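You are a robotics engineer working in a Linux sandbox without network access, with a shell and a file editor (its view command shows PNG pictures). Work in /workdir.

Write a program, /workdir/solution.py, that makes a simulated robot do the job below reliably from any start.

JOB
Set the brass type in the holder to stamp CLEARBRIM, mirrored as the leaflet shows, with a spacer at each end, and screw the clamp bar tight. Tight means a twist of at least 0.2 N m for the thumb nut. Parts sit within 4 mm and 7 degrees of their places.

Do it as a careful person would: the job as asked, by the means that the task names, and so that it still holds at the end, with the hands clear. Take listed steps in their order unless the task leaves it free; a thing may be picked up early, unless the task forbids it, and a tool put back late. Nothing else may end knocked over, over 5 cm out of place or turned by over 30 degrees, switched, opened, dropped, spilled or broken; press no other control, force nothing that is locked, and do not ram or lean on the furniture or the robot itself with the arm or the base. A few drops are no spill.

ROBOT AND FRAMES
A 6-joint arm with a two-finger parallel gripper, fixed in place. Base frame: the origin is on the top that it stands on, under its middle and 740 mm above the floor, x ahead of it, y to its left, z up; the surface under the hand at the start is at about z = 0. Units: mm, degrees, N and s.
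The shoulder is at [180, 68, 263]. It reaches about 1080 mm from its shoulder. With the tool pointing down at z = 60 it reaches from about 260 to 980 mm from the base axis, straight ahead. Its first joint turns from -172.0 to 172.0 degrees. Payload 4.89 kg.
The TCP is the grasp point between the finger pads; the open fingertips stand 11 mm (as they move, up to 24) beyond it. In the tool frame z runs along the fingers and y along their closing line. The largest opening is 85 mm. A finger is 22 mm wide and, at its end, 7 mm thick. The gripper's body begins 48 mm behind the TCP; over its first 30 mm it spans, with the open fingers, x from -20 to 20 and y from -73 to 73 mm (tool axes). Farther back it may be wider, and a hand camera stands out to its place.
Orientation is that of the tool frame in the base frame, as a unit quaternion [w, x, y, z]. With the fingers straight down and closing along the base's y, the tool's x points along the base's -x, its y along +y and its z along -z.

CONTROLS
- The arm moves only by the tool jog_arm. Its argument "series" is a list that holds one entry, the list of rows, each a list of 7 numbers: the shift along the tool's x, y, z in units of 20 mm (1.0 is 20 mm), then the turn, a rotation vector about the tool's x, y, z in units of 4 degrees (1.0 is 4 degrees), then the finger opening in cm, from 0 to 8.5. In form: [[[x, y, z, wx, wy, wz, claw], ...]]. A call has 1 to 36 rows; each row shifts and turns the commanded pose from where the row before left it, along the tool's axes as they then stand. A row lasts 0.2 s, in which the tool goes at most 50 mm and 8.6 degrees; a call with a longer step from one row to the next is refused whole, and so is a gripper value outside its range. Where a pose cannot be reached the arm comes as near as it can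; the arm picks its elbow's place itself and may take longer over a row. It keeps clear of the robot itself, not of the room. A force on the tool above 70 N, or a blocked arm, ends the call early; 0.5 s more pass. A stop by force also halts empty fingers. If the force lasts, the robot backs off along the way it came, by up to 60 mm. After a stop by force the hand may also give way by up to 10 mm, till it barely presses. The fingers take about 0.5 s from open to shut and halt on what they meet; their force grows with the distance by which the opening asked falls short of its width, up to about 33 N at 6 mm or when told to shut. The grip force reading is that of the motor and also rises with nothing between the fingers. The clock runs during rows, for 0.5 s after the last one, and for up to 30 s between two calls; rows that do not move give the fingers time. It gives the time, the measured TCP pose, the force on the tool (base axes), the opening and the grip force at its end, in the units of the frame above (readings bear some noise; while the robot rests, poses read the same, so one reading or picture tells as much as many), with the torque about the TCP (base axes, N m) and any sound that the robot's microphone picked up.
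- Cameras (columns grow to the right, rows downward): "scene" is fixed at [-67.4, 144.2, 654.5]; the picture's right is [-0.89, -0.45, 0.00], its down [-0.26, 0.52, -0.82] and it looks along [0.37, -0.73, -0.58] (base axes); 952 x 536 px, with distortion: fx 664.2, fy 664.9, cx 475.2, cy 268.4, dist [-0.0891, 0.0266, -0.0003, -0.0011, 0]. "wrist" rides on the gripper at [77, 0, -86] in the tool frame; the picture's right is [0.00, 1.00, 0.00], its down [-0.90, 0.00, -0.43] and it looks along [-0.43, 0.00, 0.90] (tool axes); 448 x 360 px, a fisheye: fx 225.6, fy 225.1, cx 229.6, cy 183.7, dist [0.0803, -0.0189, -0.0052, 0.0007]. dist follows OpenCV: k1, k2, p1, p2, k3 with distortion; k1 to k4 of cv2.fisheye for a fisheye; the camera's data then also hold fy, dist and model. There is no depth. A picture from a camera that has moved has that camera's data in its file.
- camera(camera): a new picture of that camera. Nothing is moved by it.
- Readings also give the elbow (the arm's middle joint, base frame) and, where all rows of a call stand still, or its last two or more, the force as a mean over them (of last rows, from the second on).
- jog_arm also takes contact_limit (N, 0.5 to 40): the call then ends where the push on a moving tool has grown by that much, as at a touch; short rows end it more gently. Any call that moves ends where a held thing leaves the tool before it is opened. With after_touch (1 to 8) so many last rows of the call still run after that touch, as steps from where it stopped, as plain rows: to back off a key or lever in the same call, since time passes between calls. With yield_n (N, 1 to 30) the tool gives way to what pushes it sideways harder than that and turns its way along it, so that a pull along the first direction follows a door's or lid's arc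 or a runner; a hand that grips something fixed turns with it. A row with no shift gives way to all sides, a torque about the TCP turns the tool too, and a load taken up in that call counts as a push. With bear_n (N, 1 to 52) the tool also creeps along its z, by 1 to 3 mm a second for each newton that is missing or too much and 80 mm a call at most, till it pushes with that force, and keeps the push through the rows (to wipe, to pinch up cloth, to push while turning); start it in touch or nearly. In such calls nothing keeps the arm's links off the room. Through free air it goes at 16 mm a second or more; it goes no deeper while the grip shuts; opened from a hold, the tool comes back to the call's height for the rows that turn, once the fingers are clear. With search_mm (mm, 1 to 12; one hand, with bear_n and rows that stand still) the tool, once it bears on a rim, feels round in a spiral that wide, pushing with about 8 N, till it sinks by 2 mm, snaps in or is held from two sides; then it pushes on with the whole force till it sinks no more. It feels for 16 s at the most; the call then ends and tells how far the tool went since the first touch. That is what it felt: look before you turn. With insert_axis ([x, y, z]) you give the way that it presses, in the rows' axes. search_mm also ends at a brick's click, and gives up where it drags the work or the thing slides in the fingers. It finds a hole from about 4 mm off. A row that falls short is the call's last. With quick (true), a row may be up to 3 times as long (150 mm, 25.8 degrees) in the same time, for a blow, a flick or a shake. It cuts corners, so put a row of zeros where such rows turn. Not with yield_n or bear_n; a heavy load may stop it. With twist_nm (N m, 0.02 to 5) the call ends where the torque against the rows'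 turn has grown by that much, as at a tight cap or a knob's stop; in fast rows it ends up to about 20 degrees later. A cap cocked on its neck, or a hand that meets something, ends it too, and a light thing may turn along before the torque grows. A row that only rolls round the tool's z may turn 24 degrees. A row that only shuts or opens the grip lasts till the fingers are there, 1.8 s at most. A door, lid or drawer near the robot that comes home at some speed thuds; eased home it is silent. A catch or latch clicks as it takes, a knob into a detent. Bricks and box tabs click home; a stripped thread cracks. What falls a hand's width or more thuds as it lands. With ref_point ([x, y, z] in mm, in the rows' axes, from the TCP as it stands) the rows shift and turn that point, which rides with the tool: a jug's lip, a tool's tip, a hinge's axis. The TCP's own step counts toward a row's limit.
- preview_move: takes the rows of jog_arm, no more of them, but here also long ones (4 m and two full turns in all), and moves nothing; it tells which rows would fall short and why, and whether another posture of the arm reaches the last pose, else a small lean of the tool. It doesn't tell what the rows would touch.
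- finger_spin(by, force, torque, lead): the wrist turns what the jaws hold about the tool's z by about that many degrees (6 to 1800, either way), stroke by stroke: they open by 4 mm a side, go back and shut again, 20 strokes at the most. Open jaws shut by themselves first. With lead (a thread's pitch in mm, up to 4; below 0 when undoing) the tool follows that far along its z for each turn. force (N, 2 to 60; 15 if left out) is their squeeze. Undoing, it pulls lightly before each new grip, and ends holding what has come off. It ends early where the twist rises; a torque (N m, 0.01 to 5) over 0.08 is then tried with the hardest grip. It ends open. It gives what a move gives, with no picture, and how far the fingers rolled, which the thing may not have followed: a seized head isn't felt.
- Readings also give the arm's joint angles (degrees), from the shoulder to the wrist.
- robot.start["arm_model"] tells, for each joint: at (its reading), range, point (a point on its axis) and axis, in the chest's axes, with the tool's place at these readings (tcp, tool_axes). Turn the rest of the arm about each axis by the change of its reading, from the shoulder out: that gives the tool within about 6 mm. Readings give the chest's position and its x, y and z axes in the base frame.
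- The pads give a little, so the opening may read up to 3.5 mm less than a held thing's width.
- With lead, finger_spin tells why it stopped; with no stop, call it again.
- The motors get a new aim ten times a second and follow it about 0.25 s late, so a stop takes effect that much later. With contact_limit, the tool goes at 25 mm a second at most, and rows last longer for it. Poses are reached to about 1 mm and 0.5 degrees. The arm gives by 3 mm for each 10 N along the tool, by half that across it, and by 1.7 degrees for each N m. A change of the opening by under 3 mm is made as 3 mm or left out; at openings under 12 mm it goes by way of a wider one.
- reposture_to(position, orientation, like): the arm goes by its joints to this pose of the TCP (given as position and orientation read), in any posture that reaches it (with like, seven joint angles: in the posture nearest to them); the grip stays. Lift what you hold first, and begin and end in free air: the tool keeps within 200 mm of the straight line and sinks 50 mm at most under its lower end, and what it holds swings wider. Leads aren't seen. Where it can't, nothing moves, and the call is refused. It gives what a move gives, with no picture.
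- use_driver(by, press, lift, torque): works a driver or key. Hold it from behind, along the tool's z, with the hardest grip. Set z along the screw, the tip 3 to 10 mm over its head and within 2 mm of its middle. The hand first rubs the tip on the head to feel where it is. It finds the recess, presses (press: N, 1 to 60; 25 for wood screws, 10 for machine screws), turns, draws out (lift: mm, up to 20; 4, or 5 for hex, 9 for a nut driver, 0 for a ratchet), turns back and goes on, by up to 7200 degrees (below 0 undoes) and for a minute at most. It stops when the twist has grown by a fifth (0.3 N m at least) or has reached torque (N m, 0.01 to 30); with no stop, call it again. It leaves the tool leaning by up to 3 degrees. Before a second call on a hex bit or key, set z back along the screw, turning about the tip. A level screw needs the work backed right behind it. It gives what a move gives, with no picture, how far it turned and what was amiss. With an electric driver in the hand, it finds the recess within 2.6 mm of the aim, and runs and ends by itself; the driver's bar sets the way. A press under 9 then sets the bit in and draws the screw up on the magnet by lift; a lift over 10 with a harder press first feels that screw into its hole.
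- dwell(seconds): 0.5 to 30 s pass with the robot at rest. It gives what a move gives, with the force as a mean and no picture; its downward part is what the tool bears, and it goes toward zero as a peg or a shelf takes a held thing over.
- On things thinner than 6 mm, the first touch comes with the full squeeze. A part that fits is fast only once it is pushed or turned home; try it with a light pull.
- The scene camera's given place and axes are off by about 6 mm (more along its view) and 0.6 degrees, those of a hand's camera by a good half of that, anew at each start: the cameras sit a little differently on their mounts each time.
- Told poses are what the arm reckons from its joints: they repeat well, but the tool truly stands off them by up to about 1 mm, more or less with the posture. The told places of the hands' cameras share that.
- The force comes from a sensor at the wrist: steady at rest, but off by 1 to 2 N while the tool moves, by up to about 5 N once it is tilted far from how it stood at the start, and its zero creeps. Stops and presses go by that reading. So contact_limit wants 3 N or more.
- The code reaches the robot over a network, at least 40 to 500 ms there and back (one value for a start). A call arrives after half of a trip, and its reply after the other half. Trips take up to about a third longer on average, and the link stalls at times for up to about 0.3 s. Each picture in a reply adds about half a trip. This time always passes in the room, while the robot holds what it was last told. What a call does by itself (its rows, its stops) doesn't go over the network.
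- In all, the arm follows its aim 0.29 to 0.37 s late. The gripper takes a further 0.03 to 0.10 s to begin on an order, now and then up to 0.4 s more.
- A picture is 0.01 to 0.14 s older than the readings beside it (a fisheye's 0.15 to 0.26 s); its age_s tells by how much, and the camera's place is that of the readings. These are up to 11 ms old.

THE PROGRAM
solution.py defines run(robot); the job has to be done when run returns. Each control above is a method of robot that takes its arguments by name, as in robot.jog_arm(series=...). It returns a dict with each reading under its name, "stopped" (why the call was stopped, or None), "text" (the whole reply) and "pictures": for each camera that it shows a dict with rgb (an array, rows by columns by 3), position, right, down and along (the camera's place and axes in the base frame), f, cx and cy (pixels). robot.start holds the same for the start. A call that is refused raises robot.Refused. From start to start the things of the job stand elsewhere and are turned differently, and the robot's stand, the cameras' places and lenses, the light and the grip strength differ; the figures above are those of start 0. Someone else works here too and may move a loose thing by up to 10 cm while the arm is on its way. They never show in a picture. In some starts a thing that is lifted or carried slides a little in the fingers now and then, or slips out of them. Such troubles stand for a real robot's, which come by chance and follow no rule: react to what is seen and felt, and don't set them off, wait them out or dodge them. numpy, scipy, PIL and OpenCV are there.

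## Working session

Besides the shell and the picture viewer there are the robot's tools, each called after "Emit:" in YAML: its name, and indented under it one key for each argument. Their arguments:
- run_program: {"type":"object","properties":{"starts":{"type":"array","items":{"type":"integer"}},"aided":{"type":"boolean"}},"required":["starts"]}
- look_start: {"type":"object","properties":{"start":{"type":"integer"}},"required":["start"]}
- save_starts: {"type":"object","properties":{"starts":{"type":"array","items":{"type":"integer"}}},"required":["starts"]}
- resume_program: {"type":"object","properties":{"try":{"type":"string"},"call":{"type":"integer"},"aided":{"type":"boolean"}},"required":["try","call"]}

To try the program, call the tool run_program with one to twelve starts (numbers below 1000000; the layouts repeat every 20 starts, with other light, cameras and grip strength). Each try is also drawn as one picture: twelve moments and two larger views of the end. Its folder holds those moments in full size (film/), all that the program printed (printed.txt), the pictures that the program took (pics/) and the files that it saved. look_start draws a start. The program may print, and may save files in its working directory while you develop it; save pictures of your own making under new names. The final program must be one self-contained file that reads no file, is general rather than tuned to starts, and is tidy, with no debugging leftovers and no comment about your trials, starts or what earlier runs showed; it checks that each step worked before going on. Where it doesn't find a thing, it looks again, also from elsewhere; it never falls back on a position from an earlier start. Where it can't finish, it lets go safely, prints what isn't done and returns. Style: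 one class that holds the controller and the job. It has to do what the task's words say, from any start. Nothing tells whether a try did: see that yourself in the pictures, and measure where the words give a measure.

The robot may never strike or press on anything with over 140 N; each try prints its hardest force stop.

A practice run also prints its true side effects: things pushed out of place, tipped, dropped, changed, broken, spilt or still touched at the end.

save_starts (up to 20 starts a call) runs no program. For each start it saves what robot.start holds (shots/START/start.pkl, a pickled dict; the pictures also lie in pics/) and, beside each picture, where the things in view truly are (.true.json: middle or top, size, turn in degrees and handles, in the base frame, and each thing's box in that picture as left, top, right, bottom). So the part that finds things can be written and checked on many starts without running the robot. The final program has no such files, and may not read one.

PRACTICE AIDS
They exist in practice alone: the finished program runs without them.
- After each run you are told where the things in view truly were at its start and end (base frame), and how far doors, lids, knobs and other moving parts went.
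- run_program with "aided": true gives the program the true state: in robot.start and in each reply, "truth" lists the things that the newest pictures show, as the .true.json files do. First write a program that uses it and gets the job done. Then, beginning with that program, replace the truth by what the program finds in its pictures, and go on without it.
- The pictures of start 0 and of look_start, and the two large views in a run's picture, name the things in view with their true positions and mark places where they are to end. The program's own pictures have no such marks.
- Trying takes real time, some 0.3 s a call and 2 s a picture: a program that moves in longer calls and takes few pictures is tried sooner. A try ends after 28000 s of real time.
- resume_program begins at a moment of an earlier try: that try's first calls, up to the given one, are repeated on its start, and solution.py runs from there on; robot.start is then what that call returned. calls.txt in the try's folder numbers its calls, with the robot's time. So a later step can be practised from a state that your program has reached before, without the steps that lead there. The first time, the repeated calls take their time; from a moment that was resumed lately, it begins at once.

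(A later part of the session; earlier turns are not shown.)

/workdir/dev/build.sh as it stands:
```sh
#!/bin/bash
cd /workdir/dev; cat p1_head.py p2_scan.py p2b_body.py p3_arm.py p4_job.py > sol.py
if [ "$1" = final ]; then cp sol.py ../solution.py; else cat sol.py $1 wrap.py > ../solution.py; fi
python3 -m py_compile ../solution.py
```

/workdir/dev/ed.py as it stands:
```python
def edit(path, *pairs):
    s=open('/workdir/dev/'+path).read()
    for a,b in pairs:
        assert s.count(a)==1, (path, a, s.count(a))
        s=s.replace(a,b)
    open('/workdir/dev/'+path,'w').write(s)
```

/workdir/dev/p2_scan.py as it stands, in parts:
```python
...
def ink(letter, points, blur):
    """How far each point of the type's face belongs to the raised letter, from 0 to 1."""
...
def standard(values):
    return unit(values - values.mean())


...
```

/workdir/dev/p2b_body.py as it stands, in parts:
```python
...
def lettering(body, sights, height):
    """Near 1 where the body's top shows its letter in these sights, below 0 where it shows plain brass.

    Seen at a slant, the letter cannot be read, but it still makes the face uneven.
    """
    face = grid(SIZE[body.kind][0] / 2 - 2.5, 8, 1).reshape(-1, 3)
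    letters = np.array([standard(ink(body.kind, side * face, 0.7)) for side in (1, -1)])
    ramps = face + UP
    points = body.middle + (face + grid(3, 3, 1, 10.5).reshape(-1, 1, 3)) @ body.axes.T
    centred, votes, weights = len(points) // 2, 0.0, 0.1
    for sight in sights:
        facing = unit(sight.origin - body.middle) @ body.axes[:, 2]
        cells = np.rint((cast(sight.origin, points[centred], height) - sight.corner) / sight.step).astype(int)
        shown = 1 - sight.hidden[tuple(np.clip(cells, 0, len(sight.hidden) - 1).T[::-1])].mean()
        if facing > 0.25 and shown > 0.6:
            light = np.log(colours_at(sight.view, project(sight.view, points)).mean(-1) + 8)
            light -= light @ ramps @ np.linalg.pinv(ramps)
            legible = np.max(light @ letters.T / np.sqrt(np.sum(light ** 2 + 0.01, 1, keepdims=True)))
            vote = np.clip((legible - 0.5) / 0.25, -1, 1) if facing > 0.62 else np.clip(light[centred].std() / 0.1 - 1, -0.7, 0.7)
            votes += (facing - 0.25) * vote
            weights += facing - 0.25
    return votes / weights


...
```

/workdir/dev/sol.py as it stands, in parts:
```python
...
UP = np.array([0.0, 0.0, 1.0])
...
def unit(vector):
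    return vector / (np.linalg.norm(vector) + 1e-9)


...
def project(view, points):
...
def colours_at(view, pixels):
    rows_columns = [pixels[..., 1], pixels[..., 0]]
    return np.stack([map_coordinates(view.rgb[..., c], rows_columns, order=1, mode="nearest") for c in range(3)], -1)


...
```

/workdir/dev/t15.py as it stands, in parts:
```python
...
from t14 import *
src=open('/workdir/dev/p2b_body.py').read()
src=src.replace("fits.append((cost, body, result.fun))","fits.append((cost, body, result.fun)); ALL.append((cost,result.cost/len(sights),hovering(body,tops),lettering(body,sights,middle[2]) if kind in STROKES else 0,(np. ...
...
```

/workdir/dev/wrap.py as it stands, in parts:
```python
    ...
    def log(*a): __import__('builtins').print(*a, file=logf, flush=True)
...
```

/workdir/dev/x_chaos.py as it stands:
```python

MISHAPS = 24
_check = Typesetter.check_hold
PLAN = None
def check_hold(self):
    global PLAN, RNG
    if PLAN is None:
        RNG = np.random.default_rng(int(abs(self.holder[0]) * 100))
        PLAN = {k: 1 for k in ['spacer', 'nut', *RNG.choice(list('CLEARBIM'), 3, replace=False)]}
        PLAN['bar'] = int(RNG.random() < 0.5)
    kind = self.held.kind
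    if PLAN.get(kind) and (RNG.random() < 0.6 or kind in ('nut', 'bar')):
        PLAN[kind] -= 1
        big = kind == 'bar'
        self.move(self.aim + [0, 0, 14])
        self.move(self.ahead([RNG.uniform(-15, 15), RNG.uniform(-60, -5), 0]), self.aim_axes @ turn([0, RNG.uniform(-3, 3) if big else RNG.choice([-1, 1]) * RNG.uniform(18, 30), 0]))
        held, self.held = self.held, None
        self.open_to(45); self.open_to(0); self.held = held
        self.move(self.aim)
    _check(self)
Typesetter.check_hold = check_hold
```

```bash
cd /workdir/dev && python3 - <<'E'
from ed import edit
edit('p2b_body.py',
('''    letters = np.array([standard(ink(body.kind, side * face, 0.7)) for side in (1, -1)])
    ramps = face + UP
''','''    uneven = np.eye(len(face)) - (face + UP) @ np.linalg.pinv(face + UP)
    letters = np.array([unit(ink(body.kind, side * face, 0.7) @ uneven) for side in (1, -1)])
'''),
('''            light = np.log(colours_at(sight.view, project(sight.view, points)).mean(-1) + 8)
            light -= light @ ramps @ np.linalg.pinv(ramps)
''','''            light = np.log(colours_at(sight.view, project(sight.view, points)).mean(-1) + 8) @ uneven
'''))
E
./build.sh x_chaos.py; python3 t15.py 024_start9 "(0,2)"
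```

```text
0 <L [460.08 -48.81   7.96] up [ 0.04 -0.06 -1.  ]>
    2.44 sil 3.76 hov 0.31 let 0.98 share 1.00 out 0.42 [ 0.02 -0.01  1.  ] [459.77 -48.98  11.96]
    3.51 sil 3.75 hov 2.20 let 0.00 share 1.00 out 0.43 [-0.    0.02 -1.  ] [459.77 -48.92   9.98]
    3.76 sil 5.59 hov 0.14 let 0.05 share 1.00 out 0.62 [-0.93 -0.37  0.06] [459.7  -48.98  11.73]
2 <L [460.94 -50.38   9.02] up [ 0.01  0.03 -1.  ]>
    2.45 sil 3.82 hov 0.24 let 0.98 share 1.00 out 0.42 [ 0.03 -0.    1.  ] [460.91 -50.26  12.54]
    3.46 sil 3.62 hov 1.88 let 0.00 share 1.00 out 0.41 [-0.03  0.03 -1.  ] [460.99 -50.15  10.53]
    3.84 sil 5.50 hov 0.17 let -0.05 share 1.00 out 0.61 [-0.22  0.97  0.08] [460.97 -50.15  12.12]
```

Emit:
run_program:
  starts: [11,9,12]

```text
start 11: the program ran to its end; ended at 1630 s after 1246 calls; force stops 0; side effects: none; picture: runs/025_start11/film.png
truly, at the start (base frame, mm): end spacer middle [868.0, -315.0, 10.0], turned 175.0 degrees; letter c type middle [341.0, -140.0, 12.0], turned 77.0 degrees; letter l type middle [709.0, -51.0, 12.0], turned 10.0 degrees; letter e type middle [800.0, -276.0, 12.0], turned -170.0 degrees; letter a type middle [668.0, -309.0, 12.0], turned -74.0 degrees; letter r type middle [514.0, -139.0, 12.0], turned -47.0 degrees; letter b type middle [461.0, -171.0, 12.0], turned -167.0 degrees; letter r type middle [379.0, -316.0, 12.0], turned 150.0 degrees; letter i type middle [754.0, -84.0, 12.0], turned 146.0 degrees; letter m type middle [531.0, -91.0, 12.0], turned -146.0 degrees; end spacer middle [228.0, -47.0, 10.0], turned -50.0 degrees; clamp bar middle [500.0, -10.0, 6.0], turned -10.0 degrees; thumb nut middle [505.0, -287.0, 7.0], turned 125.0 degrees; thumb nut middle [699.0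, -147.0, 7.0], turned -172.0 degrees; letter t type middle [325.0, -195.0, 12.0], turned -180.0 degrees; letter p type middle [637.0, -135.0, 12.0], turned 176.0 degrees
truly, at the end (base frame, mm): end spacer middle [634.0, -240.0, 28.0], turned -180.0 degrees; letter c type middle [480.0, -240.0, 30.0], turned -180.0 degrees; letter l type middle [497.0, -240.0, 30.0], turned -180.0 degrees; letter e type middle [512.0, -240.0, 30.0], turned -180.0 degrees; letter a type middle [530.0, -240.0, 30.0], turned -180.0 degrees; letter r type middle [549.0, -240.0, 30.0], turned -180.0 degrees; letter b type middle [566.0, -240.0, 30.0], turned -180.0 degrees; letter r type middle [583.0, -240.0, 30.0], turned -180.0 degrees; letter i type middle [597.0, -240.0, 30.0], turned -180.0 degrees; letter m type middle [615.0, -240.0, 30.0], turned -180.0 degrees; end spacer middle [463.0, -240.0, 28.0], turned -180.0 degrees; clamp bar middle [536.0, -166.0, 6.0], turned 0.0 degrees; thumb nut middle [505.0, -287.0, 7.0], turned 125.0 degrees; thumb nut middle [699.0, -147.0, 7.0], turned -172.0 degrees; letter p type middle [637.0, -135.0, 12.0], turned 176.0 degrees; letter t type middle [325.0, -195.0, 12.0], turned -180.0 degrees
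Mishap: the spacer slipped in the fingers
Mishap: the spacer slid in the fingers
Mishap: the E slipped in the fingers
Mishap: the A slipped in the fingers
Mishap: the B slipped in the fingers
Mishap: the bar slipped in the fingers
Mishap: the bar cannot be gripped where it lies
Mishap: the bar cannot be gripped where it lies
Mishap: the bar cannot be gripped where it lies
Mishap: the bar cannot be gripped where it lies
Mishap: the bar cannot be gripped where it lies
Mishap: the bar cannot be gripped where it lies
Mishap: the bar cannot be gripped where it lies
Mishap: the bar cannot be gripped where it lies
Mishap: the bar cannot be gripped where it lies
Mishap: the bar cannot be gripped where it lies
Mishap: the bar cannot be gripped where it lies
Mishap: the bar cannot be gripped where it lies
Mishap: the bar cannot be gripped where it lies
Mishap: the bar cannot be gripped where it lies
Mishap: the bar cannot be gripped where it lies
Mishap: the bar cannot be gripped where it lies
Mishap: the bar cannot be gripped where it lies
Mishap: the bar cannot be gripped where it lies
amiss None ['bar', 'nut', 'nut']

start 9: the program ran to its end; ended at 1832 s after 1306 calls; force stops 0; side effects: none; picture: runs/025_start9/film.png
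truly, at the start (base frame, mm): end spacer middle [821.0, -294.0, 10.0], turned -34.0 degrees; letter c type middle [373.0, -43.0, 12.0], turned 71.0 degrees; letter l type middle [683.0, 9.0, 12.0], turned 159.0 degrees; letter e type middle [739.0, -190.0, 12.0], turned 155.0 degrees; letter a type middle [663.0, -285.0, 12.0], turned -150.0 degrees; letter r type middle [451.0, -123.0, 12.0], turned 16.0 degrees; letter b type middle [583.0, -102.0, 12.0], turned 11.0 degrees; letter r type middle [414.0, -261.0, 12.0], turned -141.0 degrees; letter i type middle [647.0, -30.0, 12.0], turned 167.0 degrees; letter m type middle [545.0, -53.0, 12.0], turned 16.0 degrees; end spacer middle [311.0, -218.0, 10.0], turned 62.0 degrees; clamp bar middle [435.0, 33.0, 6.0], turned -8.0 degrees; thumb nut middle [583.0, -240.0, 7.0], turned 119.0 degrees; thumb nut middle [804.0, -89.0, 7.0], turned 42.0 degrees; letter t type middle [325.0, -145.0, 12.0], turned -180.0 degrees; letter p type middle [637.0, -85.0, 12.0], turned 176.0 degrees
truly, at the end (base frame, mm): end spacer middle [634.0, -190.0, 28.0], turned 0.0 degrees; letter c type middle [480.0, -190.0, 30.0], turned 180.0 degrees; letter l type middle [497.0, -190.0, 30.0], turned 180.0 degrees; letter e type middle [512.0, -190.0, 30.0], turned 180.0 degrees; letter a type middle [530.0, -190.0, 30.0], turned 180.0 degrees; letter r type middle [549.0, -190.0, 30.0], turned 180.0 degrees; letter b type middle [566.0, -190.0, 30.0], turned 180.0 degrees; letter r type middle [583.0, -190.0, 30.0], turned 180.0 degrees; letter i type middle [597.0, -190.0, 30.0], turned 180.0 degrees; letter m type middle [615.0, -190.0, 30.0], turned 180.0 degrees; end spacer middle [463.0, -190.0, 28.0], turned 0.0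 degrees; clamp bar middle [560.0, -122.0, 6.0], turned 0.0 degrees; thumb nut middle [583.0, -240.0, 7.0], turned 119.0 degrees; thumb nut middle [804.0, -89.0, 7.0], turned 42.0 degrees; letter p type middle [637.0, -85.0, 12.0], turned 176.0 degrees; leaflet middle [708.0, -450.0, 133.0], turned 175.0 degrees
Mishap: the spacer slipped in the fingers
Mishap: the spacer slid in the fingers
Mishap: the spacer slid in the fingers
Mishap: the spacer slid in the fingers
Mishap: the spacer slid in the fingers
Mishap: the spacer slid in the fingers
Mishap: the spacer slid in the fingers
Mishap: the spacer slid in the fingers
Mishap: the E slid in the fingers
Mishap: the B slipped in the fingers
Mishap: the I slipped in the fingers
Mishap: the spacer slid in the fingers
Mishap: the bar slipped in the fingers
Mishap: the bar cannot be gripped where it lies
Mishap: the bar cannot be gripped where it lies
Mishap: the bar cannot be gripped where it lies
Mishap: the bar cannot be gripped where it lies
Mishap: the bar cannot be gripped where it lies
Mishap: the bar cannot be gripped where it lies
Mishap: the bar cannot be gripped where it lies
Mishap: the bar cannot be gripped where it lies
Mishap: the bar cannot be gripped where it lies
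Mishap: the bar cannot be gripped where it lies
Mishap: the bar cannot be gripped where it lies
amiss None ['bar', 'nut', 'nut']

start 12: the program ran to its end; ended at 1878 s after 1124 calls; force stops 0; side effects: none; picture: runs/025_start12/film.png
truly, at the start (base frame, mm): end spacer middle [850.0, -411.0, 10.0], turned -162.0 degrees; letter c type middle [360.0, -192.0, 12.0], turned 152.0 degrees; letter l type middle [678.0, -117.0, 12.0], turned -171.0 degrees; letter e type middle [656.0, -363.0, 12.0], turned 107.0 degrees; letter a type middle [759.0, -377.0, 12.0], turned 35.0 degrees; letter r type middle [470.0, -165.0, 12.0], turned 90.0 degrees; letter b type middle [562.0, -217.0, 12.0], turned 154.0 degrees; letter r type middle [448.0, -398.0, 12.0], turned -134.0 degrees; letter i type middle [805.0, -335.0, 12.0], turned 109.0 degrees; letter m type middle [475.0, -223.0, 12.0], turned 155.0 degrees; end spacer middle [319.0, -391.0, 10.0], turned -158.0 degrees; clamp bar middle [461.0, -75.0, 6.0], turned 11.0 degrees; thumb nut middle [540.0, -376.0, 7.0], turned 141.0 degrees; thumb nut middle [896.0, -249.0, 7.0], turned -78.0 degrees; proof card middle [320.0, -509.0, 72.0], turned -180.0 degrees; letter t type middle [325.0, -245.0, 12.0], turned -180.0 degrees
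truly, at the end (base frame, mm): end spacer middle [850.0, -411.0, 10.0], turned -162.0 degrees; letter c type middle [360.0, -192.0, 12.0], turned 152.0 degrees; letter l type middle [678.0, -117.0, 12.0], turned -171.0 degrees; letter e type middle [656.0, -363.0, 12.0], turned 107.0 degrees; letter a type middle [759.0, -377.0, 12.0], turned 35.0 degrees; letter r type middle [470.0, -165.0, 12.0], turned 90.0 degrees; letter b type middle [562.0, -217.0, 12.0], turned 154.0 degrees; letter r type middle [448.0, -398.0, 12.0], turned -134.0 degrees; letter i type middle [805.0, -335.0, 12.0], turned 109.0 degrees; letter m type middle [475.0, -223.0, 12.0], turned 155.0 degrees; end spacer middle [445.0, -264.0, 22.0], turned 177.0 degrees; clamp bar middle [461.0, -75.0, 6.0], turned 11.0 degrees; thumb nut middle [540.0, -376.0, 7.0], turned 141.0 degrees; thumb nut middle [896.0, -249.0, 7.0], turned -78.0 degrees; letter p type middle [637.0, -185.0, 12.0], turned 176.0 degrees; letter t type middle [325.0, -245.0, 12.0], turned -180.0 degrees
Mishap: the spacer slipped in the fingers
Mishap: the spacer cannot be gripped where it lies
Mishap: the missing spacer was not found
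Mishap: the spacer cannot be gripped where it lies
Mishap: the spacer cannot be gripped where it lies
Mishap: the spacer cannot be gripped where it lies
Mishap: the spacer cannot be gripped where it lies
Mishap: the spacer cannot be gripped where it lies
Mishap: the spacer cannot be gripped where it lies
Mishap: the missing spacer was not found
Mishap: the spacer cannot be gripped where it lies
Mishap: the spacer cannot be gripped where it lies
Mishap: the missing spacer was not found
Mishap: the spacer cannot be gripped where it lies
Mishap: the spacer cannot be gripped where it lies
Mishap: the spacer cannot be gripped where it lies
Mishap: the spacer cannot be gripped where it lies
Mishap: the spacer cannot be gripped where it lies
Mishap: the spacer cannot be gripped where it lies
Mishap: the spacer cannot be gripped where it lies
Mishap: the spacer cannot be gripped where it lies
Mishap: the spacer cannot be gripped where it lies
Mishap: the spacer cannot be gripped where it lies
Mishap: the spacer cannot be gripped where it lies
amiss None ['spacer', 'C', 'L', 'E', 'A', 'R', 'B', 'R', 'I', 'M', 'spacer', 'bar', 'nut', 'nut']
```

```bash
cd /workdir/dev; wc -l p*.py; cat build.sh; cat p1_head.py
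```

```text
  374 p1_head.py
  205 p2_scan.py
  195 p2b_body.py
  291 p3_arm.py
  516 p4_job.py
 1581 total
#!/bin/bash
cd /workdir/dev; cat p1_head.py p2_scan.py p2b_body.py p3_arm.py p4_job.py > sol.py
if [ "$1" = final ]; then cp sol.py ../solution.py; else cat sol.py $1 wrap.py > ../solution.py; fi
python3 -m py_compile ../solution.py
"""Sets the brass type for a word in the hot foil holder and screws the clamp bar down.

Units are mm, degrees and N. A pose is [x, y, z of the foot, yaw] in the base frame.
The holder's own x runs to the right as seen from its open front, its y towards its back wall.
"""
import functools
import itertools
import math
from types import SimpleNamespace as Record

import cv2
import numpy as np
from scipy.ndimage import map_coordinates, maximum_filter
from scipy.optimize import least_squares
from scipy.spatial.transform import Rotation

WORD = "CLEARBRIM"

# Holder, in its own frame.
PLATE_HALF, PLATE_TOP = (169.5, 41.6), 14.0
SLOT_END, SLOT_BACK, SLOT_FRONT, SLOT_FLOOR = 94.7, 20.1, -1.8, 17.8
WALL_END, WALL_BACK, WALL_TOP = 107.0, 32.2, 27.0
STUD_X, STUD_Y, STUD_TOP = 128.8, -15.0, 38.0
THREAD = 6.2
TIGHT = 0.2
MISHAPS = 12

# Width, depth and height of the loose things.
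TYPE_WIDTH = dict(A=20, B=17, C=18, E=16, I=12, L=15, M=23, P=16, R=17, T=19)
SIZE = {letter: (width, 21.0, 23.0) for letter, width in TYPE_WIDTH.items()}
SIZE.update(spacer=(16.0, 21.0, 19.0), nut=(25.6, 25.6, 13.0), bar=(297.0, 26.0, 12.0))
SYMMETRY = dict.fromkeys(TYPE_WIDTH, 360) | dict(I=180, spacer=180, bar=180, nut=15)
RELIEF, COLLAR = 2.3, 3.5
CARD_SLOPE = 0.43

# Parts without a letter that lie level, but on a wrong face: what they are and how they are turned.
LYING = {"spacer on its back": ("spacer", [90, 0, 0]), "spacer on its side": ("spacer", [0, 90, 0]),
         "nut on its head": ("nut", [180, 0, 0])}
SIZE.update(zip(LYING, [(16.0, 19.0, 21.0), (19.0, 21.0, 16.0), SIZE["nut"]]))

# Hand and arm. The "tip" is the point between the ends of the nearly shut fingers.
TIP, FINGER_HALF = 24.0, 11.0
LENS_AT = np.array([77.0, 0.0, -85.0])
WRIST_RANGE, WRIST_BACK, WRIST_LINK, WRIST_RADIUS = 168.0, 266.0, 100.0, 60.0
PITCH_RANGE = -30, 60
HOVER, CARRY, CARRY_LOW = 55.0, 46.0, 31.0
UP = np.array([0.0, 0.0, 1.0])

# Where the wrist camera looks from: x and y in the holder's frame, and on which side of the hand it is.
STATIONS = [(0, 30, -90), (317, 20, 0), (317, -200, 0), (0, -250, -90), (0, -110, -90), (-317, -200, 180), (-317, 20, 180)]
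BACK_STATIONS = [(-150, 50, 180), (0, 50, 180), (150, 50, 0)]

SCAN_STEP = 1.2
NEAR, ANY, FAR = -1, 0, 1
COMPASS = np.array([[math.cos(k * math.pi / 12), math.sin(k * math.pi / 12)] for k in range(24)])


def arc(x, y, rx, ry, start, end, steps=8):
    angles = np.radians(np.linspace(start, end, steps + 1))
    return list(zip(x + rx * np.cos(angles), y + ry * np.sin(angles)))


def bowl(stem, reach, top, bottom, rx):
    """The belly of a mirrored B, P or R."""
    return [(stem, top), *arc(reach + rx, (top + bottom) / 2, rx, (top - bottom) / 2, 90, 270), (stem, bottom)]


# Centre lines of the mirrored letters, as they stand in the holder.
STROKES = {
    "A": [[(-7.4, -8.3), (-0.45, 7), (0.45, 7), (7.4, -8.3)], [(-4.5, -2.9), (4.5, -2.9)]],
    "B": [[(5.5, -7), *bowl(5.5, -4.5, 7, 0.3, 4.1)], bowl(5.5, -5.5, 0.3, -7, 4.1)],
    "C": [arc(-0.8, 0, 6.8, 7, -149, 149, 16)],
    "E": [[(-6.6, 7), (5, 7), (5, -7), (-6.6, -7)], [(5, 0), (-4.6, 0)]],
    "I": [[(0, -8.6), (0, 8.6)]],
    "L": [[(4.5, 8.6), (4.5, -7), (-6.1, -7)]],
    "M": [[(-8.4, -8.6), (-8.4, 7.1), (-7.6, 7.1), (0, -3.4), (7.6, 7.1), (8.4, 7.1), (8.4, -8.6)]],
    "P": [[(4.8, -8.6), *bowl(4.8, -4.9, 7, -1.1, 4.1)]],
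    "R": [[(5.5, -8.6), *bowl(5.5, -5.4, 7, -0.6, 4.5)], [(0.3, -0.6), (-6.5, -7.9)]],
    "T": [[(-7.8, 7), (7.8, 7)], [(0, 7), (0, -8.6)]],
}


# ---------------------------------------------------------------- geometry

def wrap(angle, period=360.0):
    return (angle + period / 2) % period - period / 2


def unit(vector):
    return vector / (np.linalg.norm(vector) + 1e-9)


def spin(yaw):
    c, s = math.cos(math.radians(yaw)), math.sin(math.radians(yaw))
    return np.array([[c, -s, 0.0], [s, c, 0.0], [0.0, 0.0, 1.0]])


def turn(degrees):
    """Matrix of a rotation vector."""
    return Rotation.from_rotvec(degrees, degrees=True).as_matrix()


def turn_between(first, second):
    """Rotation vector that leads from the first axes to the second, in the first ones."""
    return Rotation.from_matrix(first.T @ second).as_rotvec(degrees=True)


def pointing_down(yaw, pitch=0.0):
    """Tool axes with the fingers down and the camera on the side of the given yaw; a pitch raises the camera."""
    return spin(yaw) @ np.diag([1.0, -1.0, -1.0]) @ turn([0, pitch, 0])


def yaw_of(axes):
    return math.degrees(math.atan2(axes[0, 1], -axes[1, 1]))


def to_base(pose, points):
    return np.asarray(points, float) @ spin(pose[3]).T + pose[:3]


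def to_local(pose, points):
    return (np.asarray(points, float) - pose[:3]) @ spin(pose[3])


def grid(half_x, half_y, step, z=0.0):
    """Level points around the origin, with x along the columns and y along the rows."""
    nx, ny = int(half_x / step), int(half_y / step)
    x, y = np.meshgrid(np.arange(-nx, nx + 1) * step, np.arange(-ny, ny + 1) * step)
    return np.stack([x, y, np.full(x.shape, float(z))], -1)


def within(points, half_x, y_from, y_to):
    return (abs(points[..., 0]) <= half_x) & (points[..., 1] >= y_from) & (points[..., 1] <= y_to)


# ---------------------------------------------------------------- cameras

def read_picture(picture):
    left, _, right = np.linalg.svd(np.array([picture["right"], picture["down"], picture["along"]], float).T)
    return Record(rgb=np.asarray(picture["rgb"], np.float32), origin=np.array(picture["position"], float),
                  axes=left @ right, focal=np.array([picture["f"], picture.get("fy", picture["f"])]),
                  centre=np.array([picture["cx"], picture["cy"]]), dist=np.array(picture.get("dist", [0.0] * 5)),
                  fisheye=picture.get("model") == "fisheye", tip=None)


def changed(record, **fields):
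    return Record(**{**vars(record), **fields})


def remounted(view, mount):
    """The view with its camera shifted and turned along its own axes."""
    return changed(view, origin=view.origin + view.axes @ mount[:3], axes=view.axes @ turn(mount[3:]))


def project(view, points):
    q = (points - view.origin) @ view.axes
    k = view.dist
    if view.fisheye:
        radius = np.hypot(q[..., 0], q[..., 1]) + 1e-9
        angle = np.arctan2(radius, q[..., 2])
        s = angle ** 2
        flat = q[..., :2] * (angle * (1 + s * (k[0] + s * (k[1] + s * (k[2] + s * k[3])))) / radius)[..., None]
    else:
        x, y = np.moveaxis(np.clip(q[..., :2] / np.maximum(q[..., 2:], 1.0), -1.3, 1.3), -1, 0)
        s = x * x + y * y
        gain = 1 + s * (k[0] + s * (k[1] + s * k[4]))
        flat = np.stack([x * gain + 2 * k[2] * x * y + k[3] * (s + 2 * x * x),
                         y * gain + 2 * k[3] * x * y + k[2] * (s + 2 * y * y)], -1)
    return flat * view.focal + view.centre


def in_sight(view, points):
    """Which points lie in the picture and are not hidden by the hand."""
    pixels = project(view, points)
    seen = (pixels > 3).all(-1) & (pixels < np.array(view.rgb.shape[1::-1]) - 4).all(-1)
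    if view.tip is None:
        return seen
    lens = (view.origin - view.tip) @ view.tool
    ray = (points - view.origin) @ view.tool
    inward = np.maximum(-ray[..., 0], 1e-6)
    last = np.minimum(np.minimum((lens[0] + FINGER_HALF) / inward, (1.5 - lens[2]) / np.maximum(ray[..., 2], 1e-6)), 1)
    fingers = (lens[0] - last * inward < FINGER_HALF + 1.5) & (abs(lens[1] + last * ray[..., 1]) > view.gap / 2 - 1)
    inside = np.linalg.norm((pixels - view.centre) / view.focal, axis=-1) < 1.1
    return seen & inside & ~fingers & (inward < 1.5 * ray[..., 2])


def colours_at(view, pixels):
    rows_columns = [pixels[..., 1], pixels[..., 0]]
    return np.stack([map_coordinates(view.rgb[..., c], rows_columns, order=1, mode="nearest") for c in range(3)], -1)


def tones(view, points):
    """Brightness, redness and blueness at the points, as logarithms relative to the green bench."""
    logs = np.log(colours_at(view, project(view, points)) + 8)
    logs -= bench_colour(view)
    return logs.mean(-1), logs[..., 0] - logs[..., 1], logs[..., 2] - logs[..., 1]


def bench_colour(view):
    logs = np.log(view.rgb[::4, ::4].reshape(-1, 3) + 8)
    green = logs[:, 1] - logs[:, [0, 2]].max(1)
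    return np.median(logs[green >= np.percentile(green, 85)], 0)


# ---------------------------------------------------------------- outlines

def line(start, end, count, side=ANY):
    """Points on an edge, each with its direction; the body lies to the left of it.

    A NEAR edge counts only where the body's side at it faces the camera, a FAR one only where it does not.
    """
    start, end = np.array(start, float), np.array(end, float)
    along = (end - start) / np.linalg.norm(end - start)
    return [[*(start + (end - start) * (i + 0.5) / count), *along, side] for i in range(count)]


def circle(x, y, z, radius, count, side=ANY):
    return [[x + radius * math.cos(a), y + radius * math.sin(a), z, -math.sin(a), math.cos(a), 0, side]
            for a in np.arange(count) * 2 * math.pi / count]


def rectangle(half_x, half_y, z, count_x, count_y, side=ANY):
    x, y = half_x - 1.5, half_y - 1.5
    return (line((-x, -half_y, z), (x, -half_y, z), count_x, side)
            + line((half_x, -y, z), (half_x, y, z), count_y, side)
            + line((x, half_y, z), (-x, half_y, z), count_x, side)
            + line((-half_x, y, z), (-half_x, -y, z), count_y, side))


def holder_outline():
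    (x, y), plate, wall = PLATE_HALF, PLATE_TOP - 0.35, WALL_TOP - 0.6
    rows = line((-x, -y, plate), (x, -y, plate), 28, FAR)
    rows += line((WALL_END - 4, WALL_BACK, wall), (4 - WALL_END, WALL_BACK, wall), 20, FAR)
    rows += line((-90, SLOT_BACK + 0.35, wall), (90, SLOT_BACK + 0.35, wall), 20)
    rows += line((-85, SLOT_FRONT, SLOT_FLOOR - 1.4), (85, SLOT_FRONT, SLOT_FLOOR - 1.4), 16)
    for end in (-1, 1):
        rows += line((end * x, -end * (y - 4), plate), (end * x, end * (y - 4), plate), 10, FAR)
        rows += line((end * 143 + 22, y, plate), (end * 143 - 22, y, plate), 6, FAR)
        rows += line((end * WALL_END, 15 - 13 * end, wall), (end * WALL_END, 15 + 13 * end, wall), 8, FAR)
        rows += line((end * (SLOT_END + 0.5), 2, wall), (end * (SLOT_END + 0.5), 17, wall), 8)
        for screw_y in (-31, 31):
            rows += circle(end * 159.7, screw_y, PLATE_TOP + 0.7, 4.4, 12)
    return rows


OUTLINE = {
    "holder": np.array(holder_outline()),
    "bar": np.array(rectangle(148.4, 12.9, 11.8, 50, 8, FAR) + rectangle(148.4, 12.9, 0.2, 50, 8, NEAR)
                    + circle(-STUD_X, 0, 12, 3.6, 16) + circle(STUD_X, 0, 12, 3.6, 16)),
    "nut": np.array(circle(0, 0, 13, 12.6, 32) + circle(0, 0, 0.2, 12.6, 32, NEAR) + circle(0, 0, 13, 3.1, 12)),
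    "nut on its head": np.array(circle(0, 0, 13 - COLLAR, 12.6, 32) + circle(0, 0, 0.2, 12.6, 32, NEAR) + circle(0, 0, 13, 3.1, 12)),
    **{kind: np.array(rectangle(x / 2, y / 2, z, 8, 10)) for kind, (x, y, z) in SIZE.items() if kind.startswith("spacer")},
}


def visible_outline(view, outline, pose):
    """The outline's points that the view shows, their pixels, and the directions along and across the edge there."""
    points, along = to_base(pose, outline[:, :3]), outline[:, 3:6] @ spin(pose[3]).T
    side = np.where(((view.origin - points) * np.cross(along, UP)).sum(1) > 0, NEAR, FAR)
    usable = in_sight(view, points) & ((outline[:, 6] == ANY) | (outline[:, 6] == side))
    pixels = project(view, points[usable])
    tangent = project(view, points[usable] + 0.5 * along[usable]) - pixels
    tangent /= np.linalg.norm(tangent, axis=1, keepdims=True)
    return outline[usable, :3], pixels, tangent, tangent[:, ::-1] * [-1, 1]


def align(views, outline, pose, span, turns=(0,)):
    """The pose, shifted by up to span and turned, at which the outline lies best on edges."""
    shifts = grid(span, span, 0.8).reshape(-1, 3)
    merits = np.zeros((len(turns), len(shifts)))
    for view, (i, yaw) in itertools.product(views, enumerate(turns)):
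        turned = np.add(pose, [0, 0, 0, yaw])
        points, _, _, normal = visible_outline(view, outline, turned)
        pixels = project(view, to_base(turned, points) + shifts[:, None])
        slope = np.linalg.norm(colours_at(view, pixels + normal) - colours_at(view, pixels - normal), axis=-1)
        merits[i] += (slope / (slope + 25)).sum(1)
    best_turn, best_shift = np.unravel_index(merits.argmax(), merits.shape)
    return np.add(pose, [*shifts[best_shift], turns[best_turn]])


def find_edges(view, outline, pose, reach):
    """Looks for the outline's edges up to reach pixels from where the pose puts them."""
    points, pixels, tangent, normal = visible_outline(view, outline, pose)
    steps = np.arange(-reach - 0.75, reach + 0.76, 0.25)
    across = pixels[:, None] + normal[:, None] * steps[:, None]
    profile = sum(colours_at(view, across + k * tangent[:, None]) for k in (-0.8, 0, 0.8)) / 3
    slope = np.linalg.norm(profile[:, 6:] - profile[:, :-6], axis=-1)
    steps, rows = steps[3:-3], np.arange(len(pixels))
    peaks = (slope[:, 1:-1] >= slope[:, :-2]) & (slope[:, 1:-1] > slope[:, 2:])
    merit = peaks * slope[:, 1:-1] * np.exp(-(steps[1:-1] / reach) ** 2)
    best = merit.argmax(1) + 1
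    before, top, after = (slope[rows, best + k] for k in (-1, 0, 1))
    offset = steps[best] + np.clip(0.125 * (after - before) / (2 * top - before - after + 1e-9), -0.25, 0.25)
    found = peaks.any(1) & (top > 5 + 0.05 * profile.mean((1, 2)))
    return Record(points=points[found], pixels=(pixels + normal * offset[:, None])[found],
                  normal=normal[found], sought=len(pixels))


def edge_errors(view, edges, pose):
    return ((project(view, to_base(pose, edges.points)) - edges.pixels) * edges.normal).sum(1)


def agreement(errors, edges):
    """The share of the edge points sought that lie where the fit puts them."""
    return np.sum(abs(errors) < 0.7) / max(sum(found.sought for found in edges), 12)


def fit_outline(views, outline, pose, reaches=(4, 2.5, 1.5), z_play=0.01):
    """Moves the pose onto the edges in the views; also gives their agreement with it."""
    first = np.array(pose, float)
    for reach in reaches:
        edges = [find_edges(view, outline, pose, reach) for view in views]
        anchor = np.array([*pose[:2], first[2], pose[3]])

        def errors(step):
            misses = [edge_errors(view, found, anchor + step) for view, found in zip(views, edges)]
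            return np.concatenate([*misses, step * [0.15, 0.15, 0, 0.05], np.full(16, 0.2 * step[2] / z_play)])

        result = least_squares(errors, np.zeros(4), loss="cauchy", f_scale=0.25 * reach, max_nfev=20)
        pose = anchor + result.x
    return pose, agreement(result.fun[:-20], edges)


# ---------------------------------------------------------------- searching

def holder_pattern(step):
    points = grid(PLATE_HALF[0] + 20, PLATE_HALF[1] + 20, step)
    plate = within(points, PLATE_HALF[0], -PLATE_HALF[1], PLATE_HALF[1])
    dark = 0.45 * within(points, WALL_END, SLOT_FRONT, WALL_BACK) + 0.55 * within(points, SLOT_END, SLOT_FRONT, SLOT_BACK)
    return np.dstack([plate, dark]).astype(np.float32)


def holder_features(view, points):
    light, red, blue = tones(view, points)
    grey = np.clip(np.minimum(red, blue) / 0.18, 0, 1)
    around = cv2.GaussianBlur(light * grey, None, 7) / (cv2.GaussianBlur(grey, None, 7) + 0.05)
    return np.dstack([grey, grey * np.clip(1.5 * (around - light) + 0.2, 0, 1)])


def bar_pattern(step):
    return within(grid(170, 30, step), 148.5, -13, 13).astype(np.float32)


def bar_features(view, points):
    _, red, blue = tones(view, points)
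    return np.clip((blue - red - 0.2) / 0.4, 0, 1)[..., None]


def search_pattern(view, features, pattern, middle, radius, step, yaws):
    """Best match of a pattern in the view as seen from above, at the height of middle: (score, pose)."""
    points = grid(radius, radius, step) + middle
    image = (features(view, points) * in_sight(view, points)[..., None]).astype(np.float32)
    half, best = (len(points) - 1) / 2, (-1.0, None)
    for yaw in yaws:
        turned = cv2.warpAffine(image, cv2.getRotationMatrix2D((half, half), yaw, 1), image.shape[:2])
        turned += np.indices(turned.shape).sum(0) % 2 * np.float32(0.1)
        _, score, _, corner = cv2.minMaxLoc(cv2.matchTemplate(turned, pattern, cv2.TM_CCOEFF_NORMED))
        if score > best[0]:
            at = (np.array(corner) + (np.array(pattern.shape[1::-1]) - 1) / 2 - half) * step
            best = score, np.array([*to_base([*middle, yaw], [*at, 0])[:2], 0.0, yaw])
    return best


def search_holder(view, middle, radius, step, yaws):
    return search_pattern(view, holder_features, holder_pattern(step), [*middle[:2], SLOT_FLOOR], radius, step, yaws)


def search_bar(view, holder):
    def before_cards(view, points):
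        return bar_features(view, points) * (to_local(holder, points)[..., 1:2] < 120)

    middle = to_base(holder, [0, -120, 10])
    score, pose = search_pattern(view, before_cards, bar_pattern(3), middle, 400, 3, range(0, 180, 3))
    return score, pose + holder[2] * np.array([0, 0, 1, 0])
```

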